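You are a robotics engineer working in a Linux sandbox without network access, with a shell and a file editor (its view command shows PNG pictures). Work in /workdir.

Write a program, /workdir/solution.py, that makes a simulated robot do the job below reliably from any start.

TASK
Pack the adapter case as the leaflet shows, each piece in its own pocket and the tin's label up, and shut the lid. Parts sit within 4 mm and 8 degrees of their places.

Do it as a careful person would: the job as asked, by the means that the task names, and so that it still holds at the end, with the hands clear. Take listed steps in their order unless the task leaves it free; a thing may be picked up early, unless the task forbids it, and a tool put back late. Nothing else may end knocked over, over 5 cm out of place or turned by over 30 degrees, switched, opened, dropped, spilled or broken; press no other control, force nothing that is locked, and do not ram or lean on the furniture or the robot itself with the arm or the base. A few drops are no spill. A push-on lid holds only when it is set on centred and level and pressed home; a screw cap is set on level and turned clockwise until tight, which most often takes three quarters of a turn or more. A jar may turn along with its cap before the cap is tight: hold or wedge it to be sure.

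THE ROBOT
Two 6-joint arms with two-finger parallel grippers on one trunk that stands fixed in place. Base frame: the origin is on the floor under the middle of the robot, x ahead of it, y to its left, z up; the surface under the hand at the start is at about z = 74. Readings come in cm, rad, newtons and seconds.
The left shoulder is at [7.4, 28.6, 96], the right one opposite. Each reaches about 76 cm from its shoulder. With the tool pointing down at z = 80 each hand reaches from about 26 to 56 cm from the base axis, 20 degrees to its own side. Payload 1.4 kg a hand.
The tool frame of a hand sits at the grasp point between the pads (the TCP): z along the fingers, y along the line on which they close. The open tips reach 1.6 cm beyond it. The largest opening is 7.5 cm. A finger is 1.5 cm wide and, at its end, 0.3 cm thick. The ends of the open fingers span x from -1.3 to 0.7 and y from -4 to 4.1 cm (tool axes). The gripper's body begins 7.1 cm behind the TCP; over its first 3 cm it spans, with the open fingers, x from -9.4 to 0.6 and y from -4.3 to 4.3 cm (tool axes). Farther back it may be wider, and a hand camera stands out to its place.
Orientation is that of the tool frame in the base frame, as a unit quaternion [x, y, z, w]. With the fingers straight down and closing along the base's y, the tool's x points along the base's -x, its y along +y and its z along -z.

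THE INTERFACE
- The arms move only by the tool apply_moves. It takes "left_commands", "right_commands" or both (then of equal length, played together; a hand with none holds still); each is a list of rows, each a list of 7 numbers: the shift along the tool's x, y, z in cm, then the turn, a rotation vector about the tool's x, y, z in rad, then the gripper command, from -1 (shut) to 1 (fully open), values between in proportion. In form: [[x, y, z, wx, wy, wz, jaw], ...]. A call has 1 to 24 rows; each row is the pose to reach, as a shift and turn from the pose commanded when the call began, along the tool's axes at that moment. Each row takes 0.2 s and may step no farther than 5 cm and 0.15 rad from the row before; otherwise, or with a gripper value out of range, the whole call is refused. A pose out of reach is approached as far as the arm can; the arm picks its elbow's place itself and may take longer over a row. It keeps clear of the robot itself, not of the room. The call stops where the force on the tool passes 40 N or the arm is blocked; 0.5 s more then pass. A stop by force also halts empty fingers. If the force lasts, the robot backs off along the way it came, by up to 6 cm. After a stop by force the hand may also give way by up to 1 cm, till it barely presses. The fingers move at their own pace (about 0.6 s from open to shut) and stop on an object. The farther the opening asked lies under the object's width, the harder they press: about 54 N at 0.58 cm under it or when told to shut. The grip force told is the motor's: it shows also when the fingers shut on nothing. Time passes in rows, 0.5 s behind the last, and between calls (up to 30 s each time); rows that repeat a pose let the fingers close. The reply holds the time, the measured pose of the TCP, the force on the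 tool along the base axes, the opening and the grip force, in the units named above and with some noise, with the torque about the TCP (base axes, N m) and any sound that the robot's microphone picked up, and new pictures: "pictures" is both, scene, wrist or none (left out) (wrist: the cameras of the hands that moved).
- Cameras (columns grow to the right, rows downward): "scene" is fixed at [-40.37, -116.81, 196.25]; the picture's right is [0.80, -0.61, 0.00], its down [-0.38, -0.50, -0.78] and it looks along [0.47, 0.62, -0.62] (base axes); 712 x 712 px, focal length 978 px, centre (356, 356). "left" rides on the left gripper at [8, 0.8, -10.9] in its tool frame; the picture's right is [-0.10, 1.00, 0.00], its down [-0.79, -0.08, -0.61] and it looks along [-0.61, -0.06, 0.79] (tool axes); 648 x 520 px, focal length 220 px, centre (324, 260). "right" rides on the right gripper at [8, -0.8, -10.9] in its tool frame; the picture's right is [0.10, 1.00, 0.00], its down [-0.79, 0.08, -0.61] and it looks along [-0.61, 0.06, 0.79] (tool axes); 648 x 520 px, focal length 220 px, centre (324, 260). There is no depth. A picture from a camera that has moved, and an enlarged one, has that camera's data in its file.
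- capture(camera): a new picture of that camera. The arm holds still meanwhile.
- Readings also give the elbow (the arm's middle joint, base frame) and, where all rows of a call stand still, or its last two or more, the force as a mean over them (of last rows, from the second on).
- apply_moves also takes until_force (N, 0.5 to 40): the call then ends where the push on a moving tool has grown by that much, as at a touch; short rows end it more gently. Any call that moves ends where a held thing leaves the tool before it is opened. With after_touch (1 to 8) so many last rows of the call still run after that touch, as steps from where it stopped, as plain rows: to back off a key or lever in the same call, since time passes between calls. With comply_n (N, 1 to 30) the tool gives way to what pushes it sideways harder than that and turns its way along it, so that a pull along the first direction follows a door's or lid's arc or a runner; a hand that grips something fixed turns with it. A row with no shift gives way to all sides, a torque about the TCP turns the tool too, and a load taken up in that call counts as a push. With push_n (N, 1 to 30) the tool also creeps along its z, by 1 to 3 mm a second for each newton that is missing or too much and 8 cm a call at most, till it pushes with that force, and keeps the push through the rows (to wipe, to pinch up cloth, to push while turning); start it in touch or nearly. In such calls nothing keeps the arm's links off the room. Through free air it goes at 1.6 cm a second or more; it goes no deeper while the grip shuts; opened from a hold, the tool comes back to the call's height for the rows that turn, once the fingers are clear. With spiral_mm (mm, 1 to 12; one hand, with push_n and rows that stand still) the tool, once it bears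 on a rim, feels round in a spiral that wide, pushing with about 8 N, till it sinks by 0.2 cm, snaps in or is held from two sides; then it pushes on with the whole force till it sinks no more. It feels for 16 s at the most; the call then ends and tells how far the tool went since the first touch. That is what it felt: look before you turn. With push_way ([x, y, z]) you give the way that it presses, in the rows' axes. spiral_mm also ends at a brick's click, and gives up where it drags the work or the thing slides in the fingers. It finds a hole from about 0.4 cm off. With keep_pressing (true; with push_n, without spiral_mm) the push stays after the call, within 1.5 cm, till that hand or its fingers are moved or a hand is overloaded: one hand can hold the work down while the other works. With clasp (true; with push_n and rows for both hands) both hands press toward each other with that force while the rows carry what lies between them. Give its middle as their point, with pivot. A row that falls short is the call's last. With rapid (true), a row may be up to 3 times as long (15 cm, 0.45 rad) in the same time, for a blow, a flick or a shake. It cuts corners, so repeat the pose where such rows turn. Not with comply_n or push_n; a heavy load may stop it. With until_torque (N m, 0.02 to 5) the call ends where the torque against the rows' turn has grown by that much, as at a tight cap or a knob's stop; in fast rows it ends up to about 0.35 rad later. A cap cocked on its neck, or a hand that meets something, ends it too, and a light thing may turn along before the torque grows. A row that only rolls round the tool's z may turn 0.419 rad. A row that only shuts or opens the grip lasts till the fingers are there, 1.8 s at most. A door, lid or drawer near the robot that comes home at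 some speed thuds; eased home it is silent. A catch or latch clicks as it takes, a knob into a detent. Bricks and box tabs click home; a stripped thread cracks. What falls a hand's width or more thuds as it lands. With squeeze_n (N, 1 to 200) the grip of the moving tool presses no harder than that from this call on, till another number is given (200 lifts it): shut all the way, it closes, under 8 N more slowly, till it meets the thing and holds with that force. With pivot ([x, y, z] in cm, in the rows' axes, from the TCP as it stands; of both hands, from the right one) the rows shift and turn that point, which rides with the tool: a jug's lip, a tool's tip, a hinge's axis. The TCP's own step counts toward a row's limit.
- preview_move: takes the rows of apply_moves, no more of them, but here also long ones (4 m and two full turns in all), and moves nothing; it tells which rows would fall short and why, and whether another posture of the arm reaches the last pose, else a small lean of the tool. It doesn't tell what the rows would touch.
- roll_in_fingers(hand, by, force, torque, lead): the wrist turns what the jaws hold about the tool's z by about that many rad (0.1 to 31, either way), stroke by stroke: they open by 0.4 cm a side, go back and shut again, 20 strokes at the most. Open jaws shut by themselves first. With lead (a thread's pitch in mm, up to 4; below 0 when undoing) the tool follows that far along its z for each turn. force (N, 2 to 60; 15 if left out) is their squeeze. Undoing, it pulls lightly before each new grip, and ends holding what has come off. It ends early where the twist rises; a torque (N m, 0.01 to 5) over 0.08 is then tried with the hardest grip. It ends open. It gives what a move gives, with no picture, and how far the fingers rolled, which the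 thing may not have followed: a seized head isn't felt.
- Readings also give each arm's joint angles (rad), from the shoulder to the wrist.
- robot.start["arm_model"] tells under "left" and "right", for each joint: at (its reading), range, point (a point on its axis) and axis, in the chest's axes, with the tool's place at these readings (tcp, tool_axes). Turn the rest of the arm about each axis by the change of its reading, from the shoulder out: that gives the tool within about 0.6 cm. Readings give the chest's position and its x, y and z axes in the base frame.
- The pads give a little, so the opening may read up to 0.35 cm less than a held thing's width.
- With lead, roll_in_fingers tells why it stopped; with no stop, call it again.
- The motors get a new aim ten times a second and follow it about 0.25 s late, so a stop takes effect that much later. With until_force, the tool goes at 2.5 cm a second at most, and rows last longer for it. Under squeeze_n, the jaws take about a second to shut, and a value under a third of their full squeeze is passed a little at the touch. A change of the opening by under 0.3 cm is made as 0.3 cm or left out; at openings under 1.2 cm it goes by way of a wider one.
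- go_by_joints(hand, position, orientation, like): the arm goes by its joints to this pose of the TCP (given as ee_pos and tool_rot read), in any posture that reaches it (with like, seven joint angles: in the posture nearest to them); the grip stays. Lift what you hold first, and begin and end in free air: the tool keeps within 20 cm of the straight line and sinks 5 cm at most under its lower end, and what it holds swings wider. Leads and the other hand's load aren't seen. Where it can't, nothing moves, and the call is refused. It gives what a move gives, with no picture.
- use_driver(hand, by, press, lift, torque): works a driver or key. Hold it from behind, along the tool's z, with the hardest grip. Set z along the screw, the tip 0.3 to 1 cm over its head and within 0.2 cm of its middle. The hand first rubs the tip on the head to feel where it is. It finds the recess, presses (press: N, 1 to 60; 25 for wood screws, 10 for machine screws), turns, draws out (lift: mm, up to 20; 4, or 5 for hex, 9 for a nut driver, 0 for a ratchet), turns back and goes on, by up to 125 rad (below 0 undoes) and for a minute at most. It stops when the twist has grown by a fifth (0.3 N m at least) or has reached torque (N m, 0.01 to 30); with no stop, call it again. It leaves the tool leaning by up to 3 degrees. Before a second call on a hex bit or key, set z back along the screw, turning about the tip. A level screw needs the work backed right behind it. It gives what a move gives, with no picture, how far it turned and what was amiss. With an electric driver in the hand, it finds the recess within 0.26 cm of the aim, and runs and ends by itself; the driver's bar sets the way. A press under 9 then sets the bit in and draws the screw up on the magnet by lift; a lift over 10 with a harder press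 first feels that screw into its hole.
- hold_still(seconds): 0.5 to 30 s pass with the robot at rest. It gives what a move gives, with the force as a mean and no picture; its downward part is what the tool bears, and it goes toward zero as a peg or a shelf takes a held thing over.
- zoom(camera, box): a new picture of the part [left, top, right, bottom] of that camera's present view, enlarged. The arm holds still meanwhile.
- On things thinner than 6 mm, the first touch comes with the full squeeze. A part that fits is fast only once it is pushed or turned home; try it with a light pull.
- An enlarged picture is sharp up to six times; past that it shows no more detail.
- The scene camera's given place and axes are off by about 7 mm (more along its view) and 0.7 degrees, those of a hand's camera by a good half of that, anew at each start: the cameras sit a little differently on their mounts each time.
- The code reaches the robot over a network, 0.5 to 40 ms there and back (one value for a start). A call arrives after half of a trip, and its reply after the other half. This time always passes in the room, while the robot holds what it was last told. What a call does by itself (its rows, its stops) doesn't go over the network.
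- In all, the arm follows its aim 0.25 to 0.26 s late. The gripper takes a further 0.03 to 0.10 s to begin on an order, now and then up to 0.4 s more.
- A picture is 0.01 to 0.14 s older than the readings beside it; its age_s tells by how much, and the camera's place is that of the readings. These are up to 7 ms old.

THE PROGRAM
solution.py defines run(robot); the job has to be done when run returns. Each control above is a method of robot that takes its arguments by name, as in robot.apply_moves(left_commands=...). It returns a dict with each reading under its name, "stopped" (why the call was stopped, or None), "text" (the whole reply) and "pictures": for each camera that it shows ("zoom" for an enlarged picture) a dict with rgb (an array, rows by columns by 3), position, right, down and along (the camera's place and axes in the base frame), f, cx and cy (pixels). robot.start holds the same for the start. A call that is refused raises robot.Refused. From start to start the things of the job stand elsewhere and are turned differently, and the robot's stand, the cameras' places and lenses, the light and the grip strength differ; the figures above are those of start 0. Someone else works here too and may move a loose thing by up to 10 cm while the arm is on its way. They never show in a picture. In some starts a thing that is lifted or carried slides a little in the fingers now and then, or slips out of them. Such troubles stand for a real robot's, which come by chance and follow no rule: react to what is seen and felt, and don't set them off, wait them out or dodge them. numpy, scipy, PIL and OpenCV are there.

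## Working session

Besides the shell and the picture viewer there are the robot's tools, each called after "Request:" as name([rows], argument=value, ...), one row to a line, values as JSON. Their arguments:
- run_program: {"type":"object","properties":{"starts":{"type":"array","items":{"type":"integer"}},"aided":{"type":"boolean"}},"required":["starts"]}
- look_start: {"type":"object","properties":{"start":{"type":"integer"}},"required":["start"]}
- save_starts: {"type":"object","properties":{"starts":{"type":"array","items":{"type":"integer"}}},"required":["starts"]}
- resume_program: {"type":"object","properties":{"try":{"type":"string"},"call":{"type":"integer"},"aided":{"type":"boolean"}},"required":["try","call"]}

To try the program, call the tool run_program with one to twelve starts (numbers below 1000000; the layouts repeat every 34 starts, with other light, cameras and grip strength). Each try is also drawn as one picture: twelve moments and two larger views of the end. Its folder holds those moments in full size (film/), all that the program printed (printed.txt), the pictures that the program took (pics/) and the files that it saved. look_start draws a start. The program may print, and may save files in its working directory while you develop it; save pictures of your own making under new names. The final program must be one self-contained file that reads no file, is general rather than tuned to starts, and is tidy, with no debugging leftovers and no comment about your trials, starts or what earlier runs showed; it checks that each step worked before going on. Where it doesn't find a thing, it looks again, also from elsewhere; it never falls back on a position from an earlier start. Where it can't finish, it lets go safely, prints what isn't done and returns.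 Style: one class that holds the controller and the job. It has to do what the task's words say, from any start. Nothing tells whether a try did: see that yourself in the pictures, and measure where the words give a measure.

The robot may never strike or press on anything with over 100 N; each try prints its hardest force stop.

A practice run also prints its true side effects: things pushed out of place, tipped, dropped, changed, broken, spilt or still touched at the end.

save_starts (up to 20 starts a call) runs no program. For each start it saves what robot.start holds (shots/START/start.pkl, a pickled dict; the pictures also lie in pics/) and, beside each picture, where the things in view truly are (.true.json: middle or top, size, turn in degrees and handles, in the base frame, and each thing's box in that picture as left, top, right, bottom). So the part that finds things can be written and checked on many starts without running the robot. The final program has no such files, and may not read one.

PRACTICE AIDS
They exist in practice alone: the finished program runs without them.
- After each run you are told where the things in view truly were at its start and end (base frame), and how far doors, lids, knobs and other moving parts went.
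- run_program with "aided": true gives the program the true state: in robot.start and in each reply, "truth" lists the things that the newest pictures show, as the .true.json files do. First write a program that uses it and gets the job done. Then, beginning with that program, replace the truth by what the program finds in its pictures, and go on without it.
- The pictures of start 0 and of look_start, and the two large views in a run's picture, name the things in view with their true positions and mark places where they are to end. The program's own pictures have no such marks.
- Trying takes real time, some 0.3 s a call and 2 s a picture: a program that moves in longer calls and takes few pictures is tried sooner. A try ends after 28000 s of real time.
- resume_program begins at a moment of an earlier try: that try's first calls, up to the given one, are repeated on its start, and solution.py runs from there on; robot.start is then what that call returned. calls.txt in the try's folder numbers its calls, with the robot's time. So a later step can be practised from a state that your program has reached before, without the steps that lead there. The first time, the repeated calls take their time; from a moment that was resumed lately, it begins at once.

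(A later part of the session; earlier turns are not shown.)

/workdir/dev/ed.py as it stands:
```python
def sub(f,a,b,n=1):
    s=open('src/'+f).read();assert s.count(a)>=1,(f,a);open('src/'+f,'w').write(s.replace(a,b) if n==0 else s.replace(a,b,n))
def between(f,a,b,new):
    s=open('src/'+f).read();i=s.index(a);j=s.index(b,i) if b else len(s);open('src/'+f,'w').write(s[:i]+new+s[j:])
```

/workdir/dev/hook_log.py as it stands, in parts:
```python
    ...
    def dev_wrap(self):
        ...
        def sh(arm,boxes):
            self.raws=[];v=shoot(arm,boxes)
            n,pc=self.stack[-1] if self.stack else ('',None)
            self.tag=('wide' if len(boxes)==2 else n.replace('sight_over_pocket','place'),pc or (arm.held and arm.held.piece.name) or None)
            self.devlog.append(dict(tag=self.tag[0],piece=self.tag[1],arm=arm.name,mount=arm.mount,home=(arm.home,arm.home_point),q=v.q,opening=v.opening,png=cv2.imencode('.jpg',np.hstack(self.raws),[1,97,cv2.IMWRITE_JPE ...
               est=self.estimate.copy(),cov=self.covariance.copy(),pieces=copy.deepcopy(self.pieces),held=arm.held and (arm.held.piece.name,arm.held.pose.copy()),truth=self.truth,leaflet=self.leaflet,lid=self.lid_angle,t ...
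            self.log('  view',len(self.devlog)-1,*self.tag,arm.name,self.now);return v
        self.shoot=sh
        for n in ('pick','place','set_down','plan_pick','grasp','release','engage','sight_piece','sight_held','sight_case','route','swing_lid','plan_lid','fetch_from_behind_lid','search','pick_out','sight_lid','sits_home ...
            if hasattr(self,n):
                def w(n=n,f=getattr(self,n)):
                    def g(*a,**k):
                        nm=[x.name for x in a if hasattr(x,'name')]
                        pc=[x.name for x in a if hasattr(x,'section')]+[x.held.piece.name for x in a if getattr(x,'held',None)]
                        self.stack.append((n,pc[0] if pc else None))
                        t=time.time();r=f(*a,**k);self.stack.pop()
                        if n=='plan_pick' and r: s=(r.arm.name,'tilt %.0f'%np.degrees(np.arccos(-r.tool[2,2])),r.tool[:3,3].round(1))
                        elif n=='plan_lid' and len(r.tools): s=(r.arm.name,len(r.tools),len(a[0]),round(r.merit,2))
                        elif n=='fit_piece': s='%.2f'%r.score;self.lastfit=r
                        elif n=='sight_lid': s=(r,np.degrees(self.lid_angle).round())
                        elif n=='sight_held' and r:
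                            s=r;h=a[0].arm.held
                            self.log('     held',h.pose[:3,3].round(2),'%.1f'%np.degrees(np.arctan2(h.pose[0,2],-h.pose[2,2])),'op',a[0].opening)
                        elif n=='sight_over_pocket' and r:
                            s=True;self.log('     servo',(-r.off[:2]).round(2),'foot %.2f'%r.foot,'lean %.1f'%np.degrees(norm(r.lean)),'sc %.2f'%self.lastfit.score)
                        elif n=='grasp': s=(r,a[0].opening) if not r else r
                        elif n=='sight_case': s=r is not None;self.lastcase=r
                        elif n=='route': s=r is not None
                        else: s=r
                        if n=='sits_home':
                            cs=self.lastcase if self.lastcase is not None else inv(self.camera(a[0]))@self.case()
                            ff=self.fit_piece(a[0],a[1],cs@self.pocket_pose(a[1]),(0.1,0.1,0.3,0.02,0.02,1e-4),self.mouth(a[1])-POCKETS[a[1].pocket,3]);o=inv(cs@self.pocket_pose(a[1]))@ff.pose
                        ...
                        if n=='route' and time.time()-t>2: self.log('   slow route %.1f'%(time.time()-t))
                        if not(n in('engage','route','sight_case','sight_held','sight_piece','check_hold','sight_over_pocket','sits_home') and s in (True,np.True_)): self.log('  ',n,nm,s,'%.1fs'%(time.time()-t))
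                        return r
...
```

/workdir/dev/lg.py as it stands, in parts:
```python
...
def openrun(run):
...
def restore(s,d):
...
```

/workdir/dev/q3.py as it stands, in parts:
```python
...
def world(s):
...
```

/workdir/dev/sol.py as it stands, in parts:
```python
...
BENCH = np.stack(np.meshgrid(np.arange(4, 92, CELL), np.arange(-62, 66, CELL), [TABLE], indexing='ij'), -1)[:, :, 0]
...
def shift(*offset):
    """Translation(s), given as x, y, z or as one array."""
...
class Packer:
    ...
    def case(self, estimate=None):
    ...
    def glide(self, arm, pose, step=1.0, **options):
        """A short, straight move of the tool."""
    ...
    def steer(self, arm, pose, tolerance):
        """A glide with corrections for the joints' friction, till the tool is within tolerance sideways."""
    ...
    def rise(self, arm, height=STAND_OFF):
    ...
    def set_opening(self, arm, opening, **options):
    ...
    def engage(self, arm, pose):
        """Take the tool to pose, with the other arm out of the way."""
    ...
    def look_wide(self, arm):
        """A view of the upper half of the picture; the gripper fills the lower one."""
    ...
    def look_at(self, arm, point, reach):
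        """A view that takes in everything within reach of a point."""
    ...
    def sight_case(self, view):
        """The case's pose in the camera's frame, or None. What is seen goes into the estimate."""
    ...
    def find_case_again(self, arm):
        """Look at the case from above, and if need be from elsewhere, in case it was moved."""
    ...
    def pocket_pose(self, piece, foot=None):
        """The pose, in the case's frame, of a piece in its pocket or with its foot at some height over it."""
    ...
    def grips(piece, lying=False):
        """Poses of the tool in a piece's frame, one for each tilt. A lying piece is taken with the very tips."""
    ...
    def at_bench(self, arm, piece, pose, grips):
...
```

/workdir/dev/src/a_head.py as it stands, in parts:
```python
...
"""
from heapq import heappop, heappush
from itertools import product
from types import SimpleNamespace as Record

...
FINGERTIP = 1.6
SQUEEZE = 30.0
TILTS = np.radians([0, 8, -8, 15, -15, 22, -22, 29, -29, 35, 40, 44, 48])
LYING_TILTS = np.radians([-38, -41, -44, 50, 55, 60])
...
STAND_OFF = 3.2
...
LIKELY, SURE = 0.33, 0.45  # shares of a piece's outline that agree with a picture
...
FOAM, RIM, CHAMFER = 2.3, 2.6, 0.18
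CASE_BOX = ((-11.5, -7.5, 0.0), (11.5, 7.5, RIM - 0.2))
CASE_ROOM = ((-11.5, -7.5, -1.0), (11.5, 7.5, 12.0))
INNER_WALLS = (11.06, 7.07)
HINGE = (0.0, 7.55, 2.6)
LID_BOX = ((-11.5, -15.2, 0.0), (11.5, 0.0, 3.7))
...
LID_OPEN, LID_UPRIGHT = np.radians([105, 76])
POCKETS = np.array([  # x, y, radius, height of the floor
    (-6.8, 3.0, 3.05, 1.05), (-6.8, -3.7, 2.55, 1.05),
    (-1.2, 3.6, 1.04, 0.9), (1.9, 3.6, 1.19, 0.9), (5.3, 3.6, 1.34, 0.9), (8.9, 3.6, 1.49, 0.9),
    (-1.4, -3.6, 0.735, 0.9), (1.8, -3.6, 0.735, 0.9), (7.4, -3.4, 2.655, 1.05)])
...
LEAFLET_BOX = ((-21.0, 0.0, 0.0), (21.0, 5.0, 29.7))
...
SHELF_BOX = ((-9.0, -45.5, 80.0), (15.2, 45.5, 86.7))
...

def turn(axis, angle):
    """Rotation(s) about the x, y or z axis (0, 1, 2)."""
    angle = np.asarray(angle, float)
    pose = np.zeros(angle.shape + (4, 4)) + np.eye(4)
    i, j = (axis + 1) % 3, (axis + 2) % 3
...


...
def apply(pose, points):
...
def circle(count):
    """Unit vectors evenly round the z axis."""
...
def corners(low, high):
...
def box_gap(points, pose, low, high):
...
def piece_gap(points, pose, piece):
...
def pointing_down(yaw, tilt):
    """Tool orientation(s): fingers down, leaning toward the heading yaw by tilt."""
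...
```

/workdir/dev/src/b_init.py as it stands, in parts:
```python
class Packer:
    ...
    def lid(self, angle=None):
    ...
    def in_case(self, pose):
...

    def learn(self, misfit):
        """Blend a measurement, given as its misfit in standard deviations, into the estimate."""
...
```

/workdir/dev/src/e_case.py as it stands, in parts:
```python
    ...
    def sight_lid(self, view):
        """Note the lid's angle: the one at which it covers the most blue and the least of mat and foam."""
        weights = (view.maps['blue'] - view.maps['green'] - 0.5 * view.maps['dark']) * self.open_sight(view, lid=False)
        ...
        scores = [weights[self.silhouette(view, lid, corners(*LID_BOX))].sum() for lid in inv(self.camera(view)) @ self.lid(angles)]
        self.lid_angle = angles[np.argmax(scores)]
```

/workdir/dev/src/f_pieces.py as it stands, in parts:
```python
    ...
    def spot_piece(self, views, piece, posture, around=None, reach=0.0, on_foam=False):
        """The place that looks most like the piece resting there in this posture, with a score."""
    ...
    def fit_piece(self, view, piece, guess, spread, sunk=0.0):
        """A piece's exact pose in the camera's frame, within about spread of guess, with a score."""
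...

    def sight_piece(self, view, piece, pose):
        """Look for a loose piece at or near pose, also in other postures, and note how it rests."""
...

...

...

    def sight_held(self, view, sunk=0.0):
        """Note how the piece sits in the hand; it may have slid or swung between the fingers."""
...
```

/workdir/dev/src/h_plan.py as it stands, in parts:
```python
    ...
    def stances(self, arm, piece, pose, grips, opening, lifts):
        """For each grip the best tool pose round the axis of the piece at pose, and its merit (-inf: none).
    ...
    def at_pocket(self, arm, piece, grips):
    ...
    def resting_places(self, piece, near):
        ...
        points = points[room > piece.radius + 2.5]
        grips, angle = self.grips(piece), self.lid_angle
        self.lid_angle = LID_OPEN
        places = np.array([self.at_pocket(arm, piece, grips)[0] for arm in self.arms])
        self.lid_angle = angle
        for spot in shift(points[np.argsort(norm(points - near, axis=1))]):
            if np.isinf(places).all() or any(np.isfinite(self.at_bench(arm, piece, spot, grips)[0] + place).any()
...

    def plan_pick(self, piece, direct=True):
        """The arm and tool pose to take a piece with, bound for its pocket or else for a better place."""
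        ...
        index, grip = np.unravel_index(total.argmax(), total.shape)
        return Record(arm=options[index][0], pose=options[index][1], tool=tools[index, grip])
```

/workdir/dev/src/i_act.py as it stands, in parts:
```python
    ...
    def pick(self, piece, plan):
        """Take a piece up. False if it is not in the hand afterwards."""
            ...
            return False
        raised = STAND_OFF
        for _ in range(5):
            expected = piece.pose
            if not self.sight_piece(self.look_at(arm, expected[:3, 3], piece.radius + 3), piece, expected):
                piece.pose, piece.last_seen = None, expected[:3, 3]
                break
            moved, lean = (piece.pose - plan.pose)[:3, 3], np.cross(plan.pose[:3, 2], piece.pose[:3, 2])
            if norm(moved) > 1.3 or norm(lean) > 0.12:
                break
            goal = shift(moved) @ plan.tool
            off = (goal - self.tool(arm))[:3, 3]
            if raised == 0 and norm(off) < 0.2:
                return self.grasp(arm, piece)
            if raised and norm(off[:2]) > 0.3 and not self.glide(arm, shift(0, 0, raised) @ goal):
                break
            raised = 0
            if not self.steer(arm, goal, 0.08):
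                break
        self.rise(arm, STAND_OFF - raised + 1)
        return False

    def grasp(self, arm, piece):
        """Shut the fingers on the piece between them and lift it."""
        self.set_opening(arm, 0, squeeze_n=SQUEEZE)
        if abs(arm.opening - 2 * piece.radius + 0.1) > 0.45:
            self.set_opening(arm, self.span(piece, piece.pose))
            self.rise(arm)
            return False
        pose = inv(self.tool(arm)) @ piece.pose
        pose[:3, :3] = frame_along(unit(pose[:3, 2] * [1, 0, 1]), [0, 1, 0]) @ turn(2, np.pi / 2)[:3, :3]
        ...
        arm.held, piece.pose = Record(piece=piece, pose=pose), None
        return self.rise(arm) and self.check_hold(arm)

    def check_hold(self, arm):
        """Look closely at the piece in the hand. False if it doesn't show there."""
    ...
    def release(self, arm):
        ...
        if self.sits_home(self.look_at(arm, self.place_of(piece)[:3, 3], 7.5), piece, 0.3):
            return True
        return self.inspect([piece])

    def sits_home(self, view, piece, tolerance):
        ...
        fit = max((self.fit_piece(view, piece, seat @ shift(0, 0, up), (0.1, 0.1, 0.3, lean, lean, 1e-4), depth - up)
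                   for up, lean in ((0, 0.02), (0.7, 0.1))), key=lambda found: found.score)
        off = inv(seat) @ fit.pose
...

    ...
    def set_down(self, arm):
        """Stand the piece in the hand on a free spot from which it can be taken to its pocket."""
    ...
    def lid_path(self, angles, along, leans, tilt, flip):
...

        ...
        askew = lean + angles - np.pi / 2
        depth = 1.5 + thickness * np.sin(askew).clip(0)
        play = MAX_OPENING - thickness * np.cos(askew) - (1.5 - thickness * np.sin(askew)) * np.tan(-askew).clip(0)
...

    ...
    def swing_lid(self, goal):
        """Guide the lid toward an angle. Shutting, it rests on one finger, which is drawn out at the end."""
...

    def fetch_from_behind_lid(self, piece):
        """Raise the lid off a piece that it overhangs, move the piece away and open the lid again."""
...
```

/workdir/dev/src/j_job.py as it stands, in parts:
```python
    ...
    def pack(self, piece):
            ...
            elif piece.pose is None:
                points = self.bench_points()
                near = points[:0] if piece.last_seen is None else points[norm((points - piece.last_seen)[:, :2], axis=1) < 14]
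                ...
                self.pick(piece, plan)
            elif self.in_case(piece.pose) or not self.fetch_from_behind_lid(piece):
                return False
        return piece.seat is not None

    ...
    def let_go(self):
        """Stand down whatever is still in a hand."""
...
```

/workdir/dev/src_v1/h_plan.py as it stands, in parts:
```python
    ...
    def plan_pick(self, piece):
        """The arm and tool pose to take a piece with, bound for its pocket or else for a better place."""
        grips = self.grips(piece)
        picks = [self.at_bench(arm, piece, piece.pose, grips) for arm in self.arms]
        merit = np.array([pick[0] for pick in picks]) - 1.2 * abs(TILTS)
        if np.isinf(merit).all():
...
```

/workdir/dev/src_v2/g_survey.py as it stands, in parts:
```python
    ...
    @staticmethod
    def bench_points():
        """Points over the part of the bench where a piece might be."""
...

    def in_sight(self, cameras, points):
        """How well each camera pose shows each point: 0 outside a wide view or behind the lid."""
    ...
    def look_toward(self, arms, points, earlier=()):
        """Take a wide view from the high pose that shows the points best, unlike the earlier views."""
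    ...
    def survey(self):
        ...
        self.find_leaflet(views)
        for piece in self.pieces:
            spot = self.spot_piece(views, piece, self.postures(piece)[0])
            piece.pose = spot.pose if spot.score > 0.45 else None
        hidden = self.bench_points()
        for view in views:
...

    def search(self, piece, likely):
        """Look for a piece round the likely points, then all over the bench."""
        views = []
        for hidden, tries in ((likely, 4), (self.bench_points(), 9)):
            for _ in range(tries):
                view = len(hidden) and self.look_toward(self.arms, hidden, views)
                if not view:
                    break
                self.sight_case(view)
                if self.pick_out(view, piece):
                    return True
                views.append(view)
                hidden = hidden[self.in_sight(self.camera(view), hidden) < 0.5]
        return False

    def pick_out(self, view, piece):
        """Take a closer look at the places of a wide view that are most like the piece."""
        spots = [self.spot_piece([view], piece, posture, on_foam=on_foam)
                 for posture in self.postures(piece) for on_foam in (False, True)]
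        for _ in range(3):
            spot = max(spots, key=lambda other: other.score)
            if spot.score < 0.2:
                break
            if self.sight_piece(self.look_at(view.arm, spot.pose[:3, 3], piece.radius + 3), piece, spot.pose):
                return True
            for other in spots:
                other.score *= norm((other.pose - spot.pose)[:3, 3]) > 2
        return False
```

View /workdir/dev/m0.png

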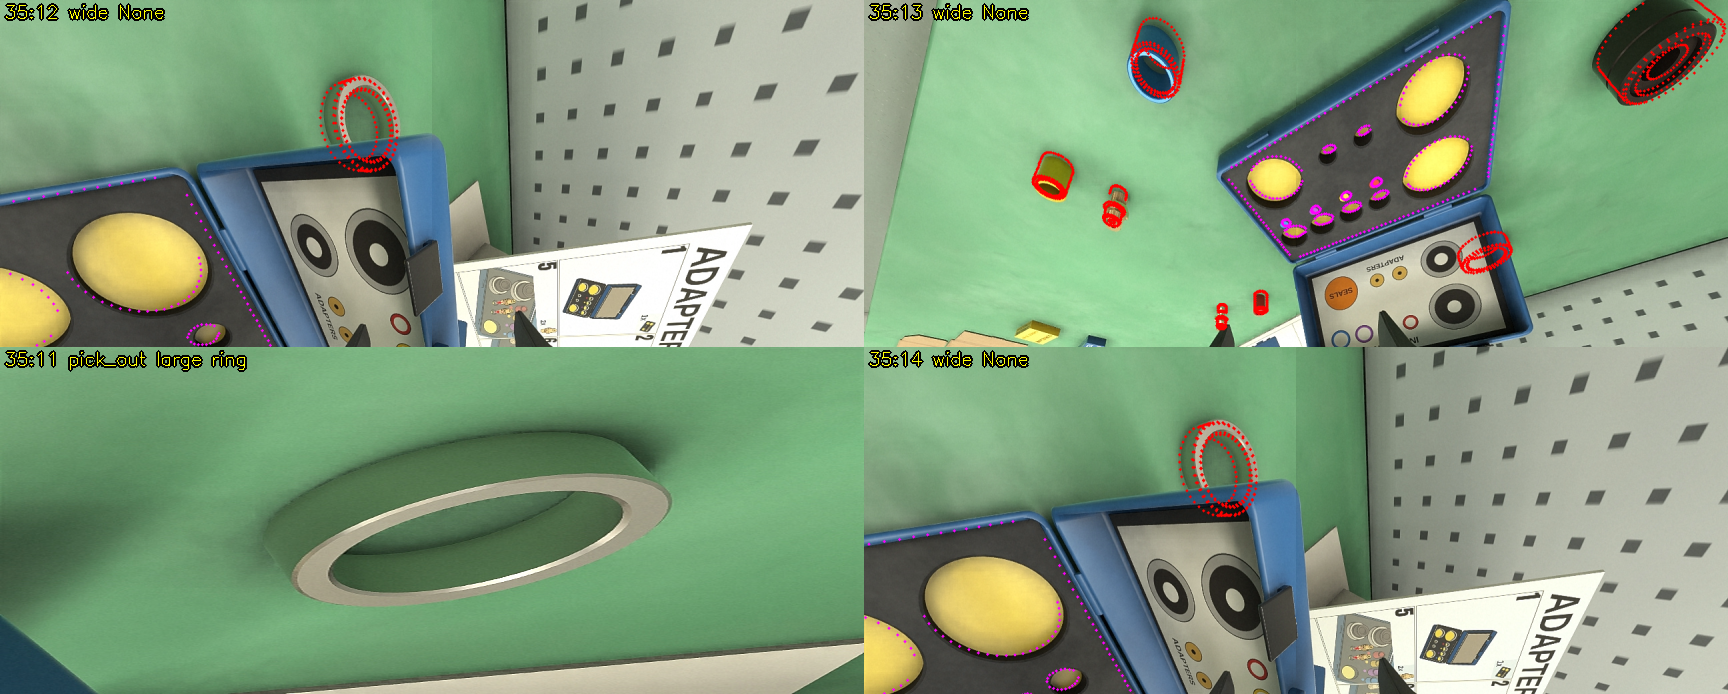

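```bash
cd /workdir/dev; cat > s4.py <<'E'
from q3 import *
for s in range(34):
    P=world(s);o=[]
    for i,p in enumerate(P.pieces):
        if p.pose is None: o.append('?'+p.name)
        else:
            m=max(P.at_bench(a,p,p.pose,P.grips(p))[0].max() for a in P.arms)
            if m<2.2: o.append('%s %.1f %s c%s'%(p.name,m,p.pose[:2,3].round(0),(inv(P.case())@p.pose)[:2,3].round(0)))
        p.pose=None;p.seat=P.pocket_pose(p)
    if o: print(s,P.estimate[:2].round(0),int(np.degrees(P.estimate[3])),o)
E
python s4.py; cat > s5.py <<'E'
from q3 import *
import sol
sol.TILTS=np.radians([0,15,29,35,40,44,48,54])
P=world(1);p=P.pieces[0];p.pose=shift(71.1,11.2,75.1);c0=P.estimate[:2].copy()
for la,d in [(105,d) for d in ((-4,0),(0,-4),(-3,-3),(0,-6),(0,-8),(-4,-6))]+[(76,d) for d in ((0,0),(0,-2),(-4,0),(0,-4),(-3,-3))]+[(0,(0,0)),(0,(0,-20))]:
  P.lid_angle=np.radians(la);P.estimate[:2]=c0[:2]+d
  print(la,d,[P.at_bench(a,p,p.pose,P.grips(p))[0].round(1) for a in P.arms[:1]])
E
python s5.py
```

```text
1 [48.  2.] -98 ['large ring -inf [71. 11.] c[-12.  21.]']
8 [46. 16.] -93 ['?small hub']
9 [48.  5.] 2 ['small ring -inf [46. 20.] c[-1. 15.]']
12 [50.  4.] 92 ['blue sleeve -inf [34.  3.] c[-1. 16.]']
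16 [49.  8.] -168 ['yellow sleeve -inf [55. -5.] c[-3. 14.]', 'first adapter -inf [67.  1.] c[-16.  11.]']
18 [39.  4.] -80 ['small ring 2.2 [20.  6.] c[ -5. -18.]']
23 [38.  5.] -12 ['large hub -inf [32. 21.] c[-10.  15.]']
27 [48. -4.] -82 ['large hub -inf [64. 10.] c[-11.  18.]']
28 [52. -8.] 151 ['blue sleeve 0.9 [ 59. -26.] c[-15.  12.]', 'second adapter -inf [ 46. -24.] c[-2. 16.]']
29 [50. -0.] 97 ['second adapter -inf [32.  1.] c[ 4. 17.]']
31 [38.  3.] -85 ['large hub -inf [53. 15.] c[-11.  17.]']
32 [48. 10.] -179 ['purple sleeve -inf [53. -6.] c[-5. 16.]']
33 [40. -3.] -173 ['yellow sleeve -inf [ 52. -16.] c[-11.  14.]']
105 (-4, 0) [array([-inf, -inf, -inf, -inf, -inf, -inf,   3., -inf])]
105 (0, -4) [array([-inf, -inf, -inf, -inf, -inf, -inf,   3., -inf])]
105 (-3, -3) [array([-inf, -inf, -inf, -inf, -inf, -inf,  3.4, -inf])]
105 (0, -6) [array([-inf, -inf, -inf, -inf, -inf, -inf,  3.4, -inf])]
105 (0, -8) [array([-inf, -inf, -inf, -inf, -inf, -inf,  3.4, -inf])]
105 (-4, -6) [array([-inf, -inf, -inf, -inf, -inf, -inf,  3.4, -inf])]
76 (0, 0) [array([-inf, -inf, -inf, -inf, -inf, -inf,   3., -inf])]
76 (0, -2) [array([-inf, -inf, -inf, -inf, -inf, -inf,  3.3, -inf])]
76 (-4, 0) [array([-inf, -inf, -inf, -inf, -inf, -inf,  3.3, -inf])]
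76 (0, -4) [array([-inf, -inf, -inf, -inf, -inf, -inf,  3.4, -inf])]
76 (-3, -3) [array([-inf, -inf, -inf, -inf, -inf, -inf,  3.4, -inf])]
0 (0, 0) [array([-inf, -inf, -inf, -inf, -inf, -inf,  3.4, -inf])]
0 (0, -20) [array([-inf, -inf, -inf, -inf, -inf, -inf,  3.4, -inf])]
```

```bash
cd /workdir/dev; cp -r src src_v3; python - <<'E'
from ed import *
sub('a_head.py','from heapq import','from copy import copy\nfrom heapq import')
sub('a_head.py','35, 40, 44, 48])','35, 40, 44, 48, 51, 54])')
sub('a_head.py','''INNER_WALLS =''','''GYRATION = 8.0  # the radius at which the bench's friction acts on the case
INNER_WALLS =''')
sub('b_init.py','''    def learn(self, misfit):''','''    def supposing(self, **state):
        """A twin for planning, in which some of what is known is replaced."""
        twin = copy(self)
        vars(twin).update(state)
        return twin

    def learn(self, misfit):''')
sub('h_plan.py','''        grips, angle = self.grips(piece), self.lid_angle
        self.lid_angle = LID_OPEN
        places = np.array([self.at_pocket(arm, piece, grips)[0] for arm in self.arms])
        self.lid_angle = angle
''','''        grips = self.grips(piece)
        places = np.array([self.supposing(lid_angle=LID_OPEN).at_pocket(arm, piece, grips)[0] for arm in self.arms])
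''')
sub('h_plan.py','return Record(arm=options[index][0], pose=options[index][1], tool=tools[index, grip])','return Record(arm=options[index][0], pose=options[index][1], tool=tools[index, grip], merit=merit[index, grip])')
sub('i_act.py','depth = 1.5 + thickness * np.sin(askew).clip(0)','depth = 1.5 / np.cos(askew.clip(0, 1)) + thickness * np.sin(askew).clip(0)')
between('i_act.py','''    def fetch_from_behind_lid(''',None,'''    # ---- Making room round a piece ----

    def fetch_from_behind_lid(self, piece):
        """Raise the lid off a piece that it overhangs, move the piece away and open the lid again."""
        if not self.supposing(lid_angle=LID_UPRIGHT).plan_pick(piece, direct=False):
            return False
        plan = self.swing_lid(LID_UPRIGHT) and self.plan_pick(piece, direct=False)
        if plan and self.pick(piece, plan):
            self.set_down(plan.arm)
        self.let_go()
        self.open_lid()
        return bool(plan)

    def open_lid(self):
        for _ in range(3):
            if self.lid_angle < LID_OPEN - np.radians(12):
                self.swing_lid(LID_OPEN)

    def case_room(self):
        """The room between the case, with its lid, and what else is on the bench."""
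        points = np.vstack([apply(frame, np.linspace(corners(*box), corners(*box)[:, None], 12).reshape(-1, 3))
                            for frame, box in ((self.case(), CASE_BOX), (self.lid(), LID_BOX))])
        gaps = [piece_gap(points, piece.pose, piece) for piece in self.pieces if piece.pose is not None and not self.in_case(piece.pose)]
        gaps += [box_gap(points, self.leaflet, *LEAFLET_BOX) - 1] if self.leaflet is not None else []
        return np.min(gaps + [points[:, 0] - SHELF_BOX[1][0] - 6])

    def plan_drag(self, piece):
        """The shift of the tin's pocket, and the way of the pull, that frees a piece best; the case turns as it slides."""
        lever, best = self.case()[:3, :2] @ POCKETS[-1, :2], Record(merit=-np.inf, move=None)
        for way in circle(16):
            spin = np.cross(lever, way)[2] / GYRATION**2
            length = min(4.0, 0.3 / (abs(spin) + 1e-6))
            twin = self.supposing(estimate=self.estimate + length * np.r_[way, spin, np.zeros(30)])
            plan = twin.case_room() > min(self.case_room(), 1.5) - 0.1 and twin.plan_pick(piece)
            if plan and plan.merit > best.merit:
                move = (twin.case() - self.case())[:3] @ np.r_[POCKETS[-1, :2], 0, 1]
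                best = Record(merit=plan.merit, move=move, way=way)
        return best

    def drag_case(self, piece):
        """Draw the case a little aside, with the shut fingers in the tin's pocket, where that frees a piece."""
        plan = self.plan_drag(piece)
        if plan.move is None or self.pieces[-1].seat is not None:
            return False
        pocket = self.case() @ shift(*POCKETS[-1, :2], FOAM + 0.7)
        tips = pointing_down(0 * TILTS, TILTS) @ shift(0, 0, -FINGERTIP)
        options = [(merit - 2 * abs(tilt), arm, tool) for arm in self.arms
                   for tilt, merit, tool in zip(TILTS, *self.stances(arm, None, pocket, tips, 0, (0, STAND_OFF)))]
        merit, arm, tool = max(options, key=lambda option: option[0])
        self.set_opening(arm, 0)
        if np.isinf(merit) or not self.engage(arm, shift(0, 0, STAND_OFF) @ tool):
            return False
        self.sight_case(self.look_wide(arm))
        if norm((self.case() @ shift(*POCKETS[-1, :2], FOAM + 0.7) - pocket)[:3, 3]) < 1:
            inside = shift(plan.move - [0, 0, 1.5]) @ tool
            if self.steer(arm, shift(0, 0, -1.5) @ tool, 0.2):
                self.steer(arm, shift(plan.way * (POCKETS[-1, 2] - 0.6)) @ inside, 0.4)
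                self.glide(arm, inside)
            self.estimate[:4] = plan.estimate[:4]
            self.rise(arm, STAND_OFF + 1.5)
        return self.find_case_again(arm)
''')
sub('i_act.py','best = Record(merit=plan.merit, move=move, way=way)','best = Record(merit=plan.merit, move=move, way=way, estimate=twin.estimate)')
sub('j_job.py','''            elif self.in_case(piece.pose) or not self.fetch_from_behind_lid(piece):
                return False
''','''            elif self.in_case(piece.pose) or not (self.fetch_from_behind_lid(piece) or self.drag_case(piece)):
                piece.pose, piece.last_seen = None, piece.pose[:3, 3]
''')
E
./build.sh hook_log.py; cat > s5.py <<'E'
from q3 import *
for s,i in ((1,0),(16,8),(9,1),(12,7),(16,5),(23,2),(27,2),(28,9),(29,9),(31,2),(32,6),(33,5)):
    P=world(s);p=P.pieces[i]
    for q in P.pieces[:i]: q.pose=None;q.seat=P.pocket_pose(q)
    t=time.time();a=P.plan_pick(p);b=P.supposing(lid_angle=LID_UPRIGHT).plan_pick(p,False);d=P.plan_drag(p)
    print(s,p.name,a and round(a.merit,1),b and round(b.merit,1),'room %.1f'%P.case_room(),d.move is not None and (round(d.merit,1),d.move.round(1),(d.estimate-P.estimate)[:4].round(2)),'%.0fs'%(time.time()-t))
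E
python s5.py; python q3.py | cut -c1-100 | awk '{print}' | tr '\n' '|' | sed 's/ [0-9.]*s|/|/g; s/\[ *[-0-9. ]*\]//g'
```

```text
1633 ../solution.py
1 large ring None 2.0 room 4.5 (np.float64(2.4), array([-3.5, -2.3,  0. ]), array([-2.83, -2.83,  0.  , -0.11])) 1s
16 first adapter None None room 3.4 (np.float64(1.9), array([-3.5,  2.2,  0. ]), array([-3.7 ,  1.53,  0.  , -0.09])) 1s
9 small ring None 2.4 room 1.7 False 1s
12 blue sleeve None 3.4 room 3.4 (np.float64(1.7), array([4.2, 2.1, 0. ]), array([ 2.83,  2.83,  0.  , -0.19])) 2s
16 yellow sleeve None 2.3 room 2.2 False 1s
23 large hub None 3.3 room 1.3 (np.float64(1.9), array([5.1, 2.1, 0. ]), array([3.95, 0.  , 0.  , 0.3 ])) 1s
27 large hub None 2.8 room 3.7 (np.float64(2.8), array([-4.6, -2. ,  0. ]), array([-2.83, -2.83,  0.  , -0.24])) 1s
28 second adapter None 3.5 room 4.0 (np.float64(2.7), array([-0.7,  4.2,  0. ]), array([-1.53,  3.7 ,  0.  , -0.12])) 2s
29 second adapter None 3.5 room 4.5 (np.float64(2.7), array([1.9, 3.6, 0. ]), array([ 1.53,  3.7 ,  0.  , -0.04])) 3s
31 large hub None 3.3 room 2.8 (np.float64(3.4), array([-4.4, -2.1,  0. ]), array([-2.83, -2.83,  0.  , -0.22])) 2s
32 purple sleeve None 3.0 room 3.4 (np.float64(1.9), array([-2.1,  4.1,  0. ]), array([-2.83,  2.83,  0.  , -0.19])) 1s
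33 yellow sleeve None 2.2 room 1.1 (np.float64(3.4), array([-2. ,  4.6,  0. ]), array([-2.83,  2.83,  0.  , -0.23])) 1s
0  142 [('r', 76), ('r', 105), ('l', 7)]|1  -98 [('l', 76), ('r', 102), ('l', 7)]|2  -175 [('r', 76), ('r', 105), ('l', 7)]|3  -101 [('l', 76), ('l', 105), ('l', 7)]|4  -88 [('l', 76), ('l', 105), ('l', 7)]|5  -117 [('r', 76), ('r', 105), ('r', 7)]|6  -81 [('l', 76), ('l', 92), ('l', 7)]|7  72 [('r', 76), ('l', 105), ('r', 20)]|8  -93 [('l', 76), ('l', 105), ('l', 7)]|9  2 [('l', 76), ('l', 105), ('l', 7)]|10  105 [('l', 76), ('l', 105), ('l', 7)]|11  -89 [('r', 76), ('r', 105), ('r', 24)]|12  92 [('l', 76), ('l', 105), ('l', 34)]|13  -178 [('r', 76), ('r', 105), ('l', 7)]|14  43 [('r', 76), ('r', 105), ('r', 7)]|15  -49 [('l', 76), ('l', 105), ('l', 7)]|16  -168 [('r', 76), ('r', 105), ('l', 7)]|17  125 [('r', 76), ('r', 105), ('l', 7)]|18  -80 [('l', 76), ('l', 105), ('l', 7)]|19  72 [('l', 76), ('l', 105), ('r', 7)]|20  167 [('l', 76), ('l', 105), ('l', 7)]|21  161 [('l', 76), ('l', 105), ('l', 7)]|22  -104 [('l', 76), ('r', 102), ('l', 7)]|23  -12 [('l', 76), ('l', 105), ('l', 7)]|24  155 [('l', 76), ('l', 105), ('l', 7)]|25  -93 [('l', 76), ('l', 95), ('l', 7)]|26  13 [('l', 76), ('l', 105), ('r', 7)]|27  -82 [('r', 76), ('l', 102), ('r', 7)]|28  151 [('r', 76), ('r', 105), ('l', 7)]|29  97 [('r', 76), ('r', 105), ('l', 34)]|30  -71 [('l', 76), ('l', 105), ('l', 7)]|31  -85 [('l', 76), ('l', 105), ('l', 7)]|32  -179 [('r', 76), ('r', 105), ('l', 7)]|33  -173 [('r', 76), ('r', 105), ('l', 7)]|
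```

```bash
cd /workdir/dev; python - <<'E'
from ed import *
between('f_pieces.py','''    def sight_piece(self, view, piece, pose):''','''    def sight_held(''','''    def sight_piece(self, arm, piece, pose):
        """Look closely for a loose piece at or near pose, also in other postures: its pose, with a score."""
        view, on_foam = self.look_at(arm, pose[:3, 3], piece.radius + 3), self.in_case(pose)
        camera = self.camera(view)

        def fit(guess):
            lean = 0.1 if on_foam else 0.008 if guess[2, 2] > 0.999 else 0.05
            leeway = (lean, lean) if guess[2, 2] > 0.5 else (0.15, max(lean, 0.03))
            return self.fit_piece(view, piece, inv(camera) @ guess, (0.35, 0.35, 0.3 + 0.3 * on_foam, *leeway, 1e-4))

        fits, postures = [fit(pose)], self.postures(piece)
        for group in (postures[:1], postures[1:]):
            spots = [self.spot_piece([view], piece, posture, pose[:3, 3], 2.5, on_foam) for posture in group]
            fits += [fit(spot.pose) for spot in spots if spot.score > 0.15]
            best = max(fits, key=by_score)
            if best.score > SURE:
                break
        return Record(score=best.score, pose=camera @ best.pose)

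''')
sub('a_head.py','from types import','from operator import attrgetter\nfrom types import')
sub('a_head.py','''def turn(axis, angle):''','''by_score = attrgetter('score')


def turn(axis, angle):''')
sub('a_head.py',"TIN))\n\n\nby_score","TIN))\nby_score")
sub('i_act.py',"key=lambda found: found.score","key=by_score")
sub('g_survey.py','''        for piece in self.pieces:
            spot = self.spot_piece(views, piece, self.postures(piece)[0])
            piece.pose = spot.pose if spot.score > 0.45 else None
''','''
        def spot(piece):
            return self.spot_piece(views, piece, self.postures(piece)[0])

        for piece in sorted(self.pieces, key=lambda piece: -spot(piece).score):
            found = spot(piece)
            piece.pose = found.pose if found.score > 0.45 else None
''')
between('g_survey.py','''    def search(self, piece, likely):''',None,'''    def search(self, piece, likely):
        """Look for a piece round the likely points, then all over the bench; short of a sure find, the best one counts."""
        views, best = [], Record(score=LIKELY, pose=None)
        for hidden, tries in ((likely, 4), (self.bench_points(), 9)):
            for _ in range(tries):
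                view = best.score < SURE and len(hidden) and self.look_toward(self.arms, hidden, views)
                if not view:
                    break
                self.sight_case(view)
                best = max(best, self.pick_out(view, piece), key=by_score)
                views.append(view)
                hidden = hidden[self.in_sight(self.camera(view), hidden) < 0.5]
        piece.pose = best.pose
        return best.pose is not None

    def pick_out(self, view, piece):
        """Take a closer look at the places of a wide view that are most like the piece: the best sighting."""
        by_case = piece.last_seen is not None and box_gap(piece.last_seen[None], self.case(), *CASE_ROOM)[0] < 7
        spots = [self.spot_piece([view], piece, posture, on_foam=on_foam)
                 for posture in self.postures(piece) for on_foam in {False, by_case}]
        best = Record(score=0, pose=None)
        for _ in range(3):
            spot = max(spots, key=by_score)
            if spot.score < 0.2 or best.score > SURE:
                break
            best = max(best, self.sight_piece(view.arm, piece, spot.pose), key=by_score)
            for other in spots:
                other.score *= norm((other.pose - spot.pose)[:3, 3]) > 2
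        return best
''')
between('i_act.py','''        raised = STAND_OFF
''','''    def grasp(''','''        raised = STAND_OFF
        for _ in range(5):
            seen = self.sight_piece(arm, piece, piece.pose)
            if seen.score < LIKELY:
                break
            piece.pose = seen.pose
            moved, lean = (piece.pose - plan.pose)[:3, 3], np.cross(plan.pose[:3, 2], piece.pose[:3, 2])
            if norm(moved) > 1.3 or norm(lean) > 0.12:
                break
            goal = shift(moved) @ plan.tool
            off = (goal - self.tool(arm))[:3, 3]
            if raised == 0 and norm(off) < 0.2:
                if self.grasp(arm, piece):
                    return self.rise(arm) and self.check_hold(arm)
                break
            if raised and norm(off[:2]) > 0.3 and not self.glide(arm, shift(0, 0, raised) @ goal):
                break
            raised = 0
            if not self.steer(arm, goal, 0.08):
                break
        self.rise(arm, STAND_OFF - raised + 1)
        if seen.score < SURE:
            piece.pose, piece.last_seen = None, piece.pose[:3, 3]
        return False

''')
sub('i_act.py','''"""Shut the fingers on the piece between them and lift it."""''','''"""Shut the fingers on the piece between them. If the width is wrong, they open again."""''')
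sub('i_act.py','''            self.rise(arm)
            return False
        pose = inv(self.tool(arm)) @ piece.pose''','''            return False
        pose = inv(self.tool(arm)) @ piece.pose''')
sub('i_act.py','''        return self.rise(arm) and self.check_hold(arm)

    def check_hold''','''        return True

    def check_hold''')
s=open('hook_log.py').read()
s=s.replace("""                        elif n=='grasp'""","""                        elif n in('sight_piece','pick_out'): s='%.2f'%r.score,r.pose is not None and r.pose[:3,3].round(1),r.pose is not None and '%.2f'%r.pose[2,2]
                        elif n=='plan_drag': s=r.merit,r.move
                        elif n=='grasp'""")
s=s.replace("and s in (True,np.True_))","and (s is True or s is np.True_ or n=='sight_piece' and r.score>SURE))")
s=s.replace("'sight_over_pocket'):\n","'sight_over_pocket','drag_case','plan_drag'):\n")
s=s.replace("self.tag=('wide' if len(boxes)==2 else n.replace('sight_over_pocket','place')","self.tag=('wide' if len(boxes)==2 else n.replace('sight_over_pocket','place').replace('sight_piece','pick')")
open('hook_log.py','w').write(s)
E
./build.sh hook_log.py; cat > s6.py <<'E'
from lg import *
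for run in sys.argv[1:]:
    s,L=openrun(run);n=0
    while L[n]['tag']=='wide' and L[n]['piece'] is None: n+=1
    P,_,_=restore(s,L[n]);vs=[]
    for d in L[:n]:
        Q,v,_=restore(s,d);a=P.arms[d['arm']=='right'];a.mount=v.arm.mount;a.home,a.home_point=v.arm.home,v.arm.home_point;v.arm=a;vs.append(v)
    for p in P.pieces: p.pose=None
    t=time.time();o=[]
    for p in P.pieces:
        f=P.spot_piece(vs,p,P.postures(p)[0]);o.append('%s %.2f %s'%(p.name,f.score,f.pose[:2,3].round(0)))
    print(run,n,o,'%.0fs'%(time.time()-t))
E
python s6.py 022_start57 022_start65 022_start35
```

```text
1644 ../solution.py
022_start57 8 ['large ring 0.86 [37. 41.]', 'small ring 0.84 [62. 32.]', 'large hub 0.49 [47. 25.]', 'small hub 0.84 [46. 25.]', 'red sleeve 0.71 [ 44. -30.]', 'yellow sleeve 0.77 [55. -5.]', 'purple sleeve 0.78 [ 63. -23.]', 'blue sleeve 0.86 [ 56. -17.]', 'first adapter 0.84 [ 39. -10.]', 'second adapter 0.84 [ 39. -10.]', 'tin 0.86 [60.  5.]'] 4s
022_start65 8 ['large ring 0.88 [47. 31.]', 'small ring 0.85 [50. 39.]', 'large hub 0.69 [53. 15.]', 'small hub 0.48 [25. 45.]', 'red sleeve 0.79 [ 48. -25.]', 'yellow sleeve 0.38 [22. -3.]', 'purple sleeve 0.75 [ 20. -20.]', 'blue sleeve 0.72 [ 25. -14.]', 'first adapter 0.72 [ 31. -18.]', 'second adapter 0.72 [ 31. -18.]', 'tin 0.85 [31. 23.]'] 4s
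022_start35 8 ['large ring 0.28 [30. 36.]', 'small ring 0.89 [41. 22.]', 'large hub 0.90 [52. 22.]', 'small hub 0.78 [29. 22.]', 'red sleeve 0.75 [ 60. -21.]', 'yellow sleeve 0.62 [ 32. -21.]', 'purple sleeve 0.77 [36. 10.]', 'blue sleeve 0.86 [32. -6.]', 'first adapter 0.81 [ 36. -20.]', 'second adapter 0.81 [ 36. -20.]', 'tin 0.88 [30. 36.]'] 5s
```

```bash
cd /workdir/dev; python - <<'E'
from ed import *
between('g_survey.py','''        for piece in sorted(self.pieces, key''','''        views, best = [], Record(score=LIKELY''','''        for piece in sorted(self.pieces, key=lambda piece: -spot(piece).score):
            found = spot(piece)
            if found.score > 0.45:
                piece.pose = found.pose
            elif found.score > 0.3:
                piece.last_seen = found.pose[:3, 3]
        hidden = self.bench_points(self.lid()[:3, 3], 20)
        for view in views:
            hidden = hidden[self.in_sight(self.camera(view), hidden) < 0.5]
        for piece in self.pieces:
            if piece.pose is None:
                self.search(piece, hidden)
        return True

    def search(self, piece, likely=np.empty((0, 3))):
        """Look for a piece at the likely points and where it was last seen, then all over the bench.

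        Short of a sure sighting, the best one counts.
        """
        if piece.last_seen is not None:
            likely = np.vstack([likely, self.bench_points(piece.last_seen, 13)])
''')
between('g_survey.py','''    def bench_points():''','''    def in_sight(''','''    def bench_points(around=(0, 0), reach=np.inf):
        """Points over the part of the bench where a piece might be, within reach of a point."""
        points = BENCH[::5, ::5].reshape(-1, 3) + [0, 0, 2]
        return points[(abs(points[:, :2] - [47, 3]) < [30, 54]).all(1) & (norm(points[:, :2] - around[:2], axis=1) < reach)]

''')
between('j_job.py','''                points = self.bench_points()''','''                    return False
            elif plan''','''                if not self.search(piece):
''')
sub('e_case.py','''        self.lid_angle = angles[np.argmax(scores)]''','''        angle = angles[np.argmax(scores)]
        self.lid_angle = LID_OPEN if angle > np.pi / 2 else angle''')
sub('e_case.py','''"""Note the lid's angle: the one at which it covers the most blue and the least of mat and foam."""''','''"""Note the angle at which the lid covers the most blue and the least of mat and foam. Past upright it falls open."""''')
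E
./build.sh hook_log.py; sed -n '/def pack/,/def shut_lid/p' src/j_job.py
```

```text
1651 ../solution.py
    def pack(self, piece):
        """Get one piece into its pocket, from whatever state the last step left it in."""
        for _ in range(12):
            holder = next((arm for arm in self.arms if arm.held), None)
            if piece.seat is not None:
                return True
            if holder:
                if not self.place(holder) and holder.held:
                    self.find_case_again(holder)
            elif piece.pose is None:
                if not self.search(piece):
                    return False
            elif plan := self.plan_pick(piece):
                self.pick(piece, plan)
            elif self.in_case(piece.pose) or not (self.fetch_from_behind_lid(piece) or self.drag_case(piece)):
                piece.pose, piece.last_seen = None, piece.pose[:3, 3]
        return piece.seat is not None

    def shut_lid(self):
```

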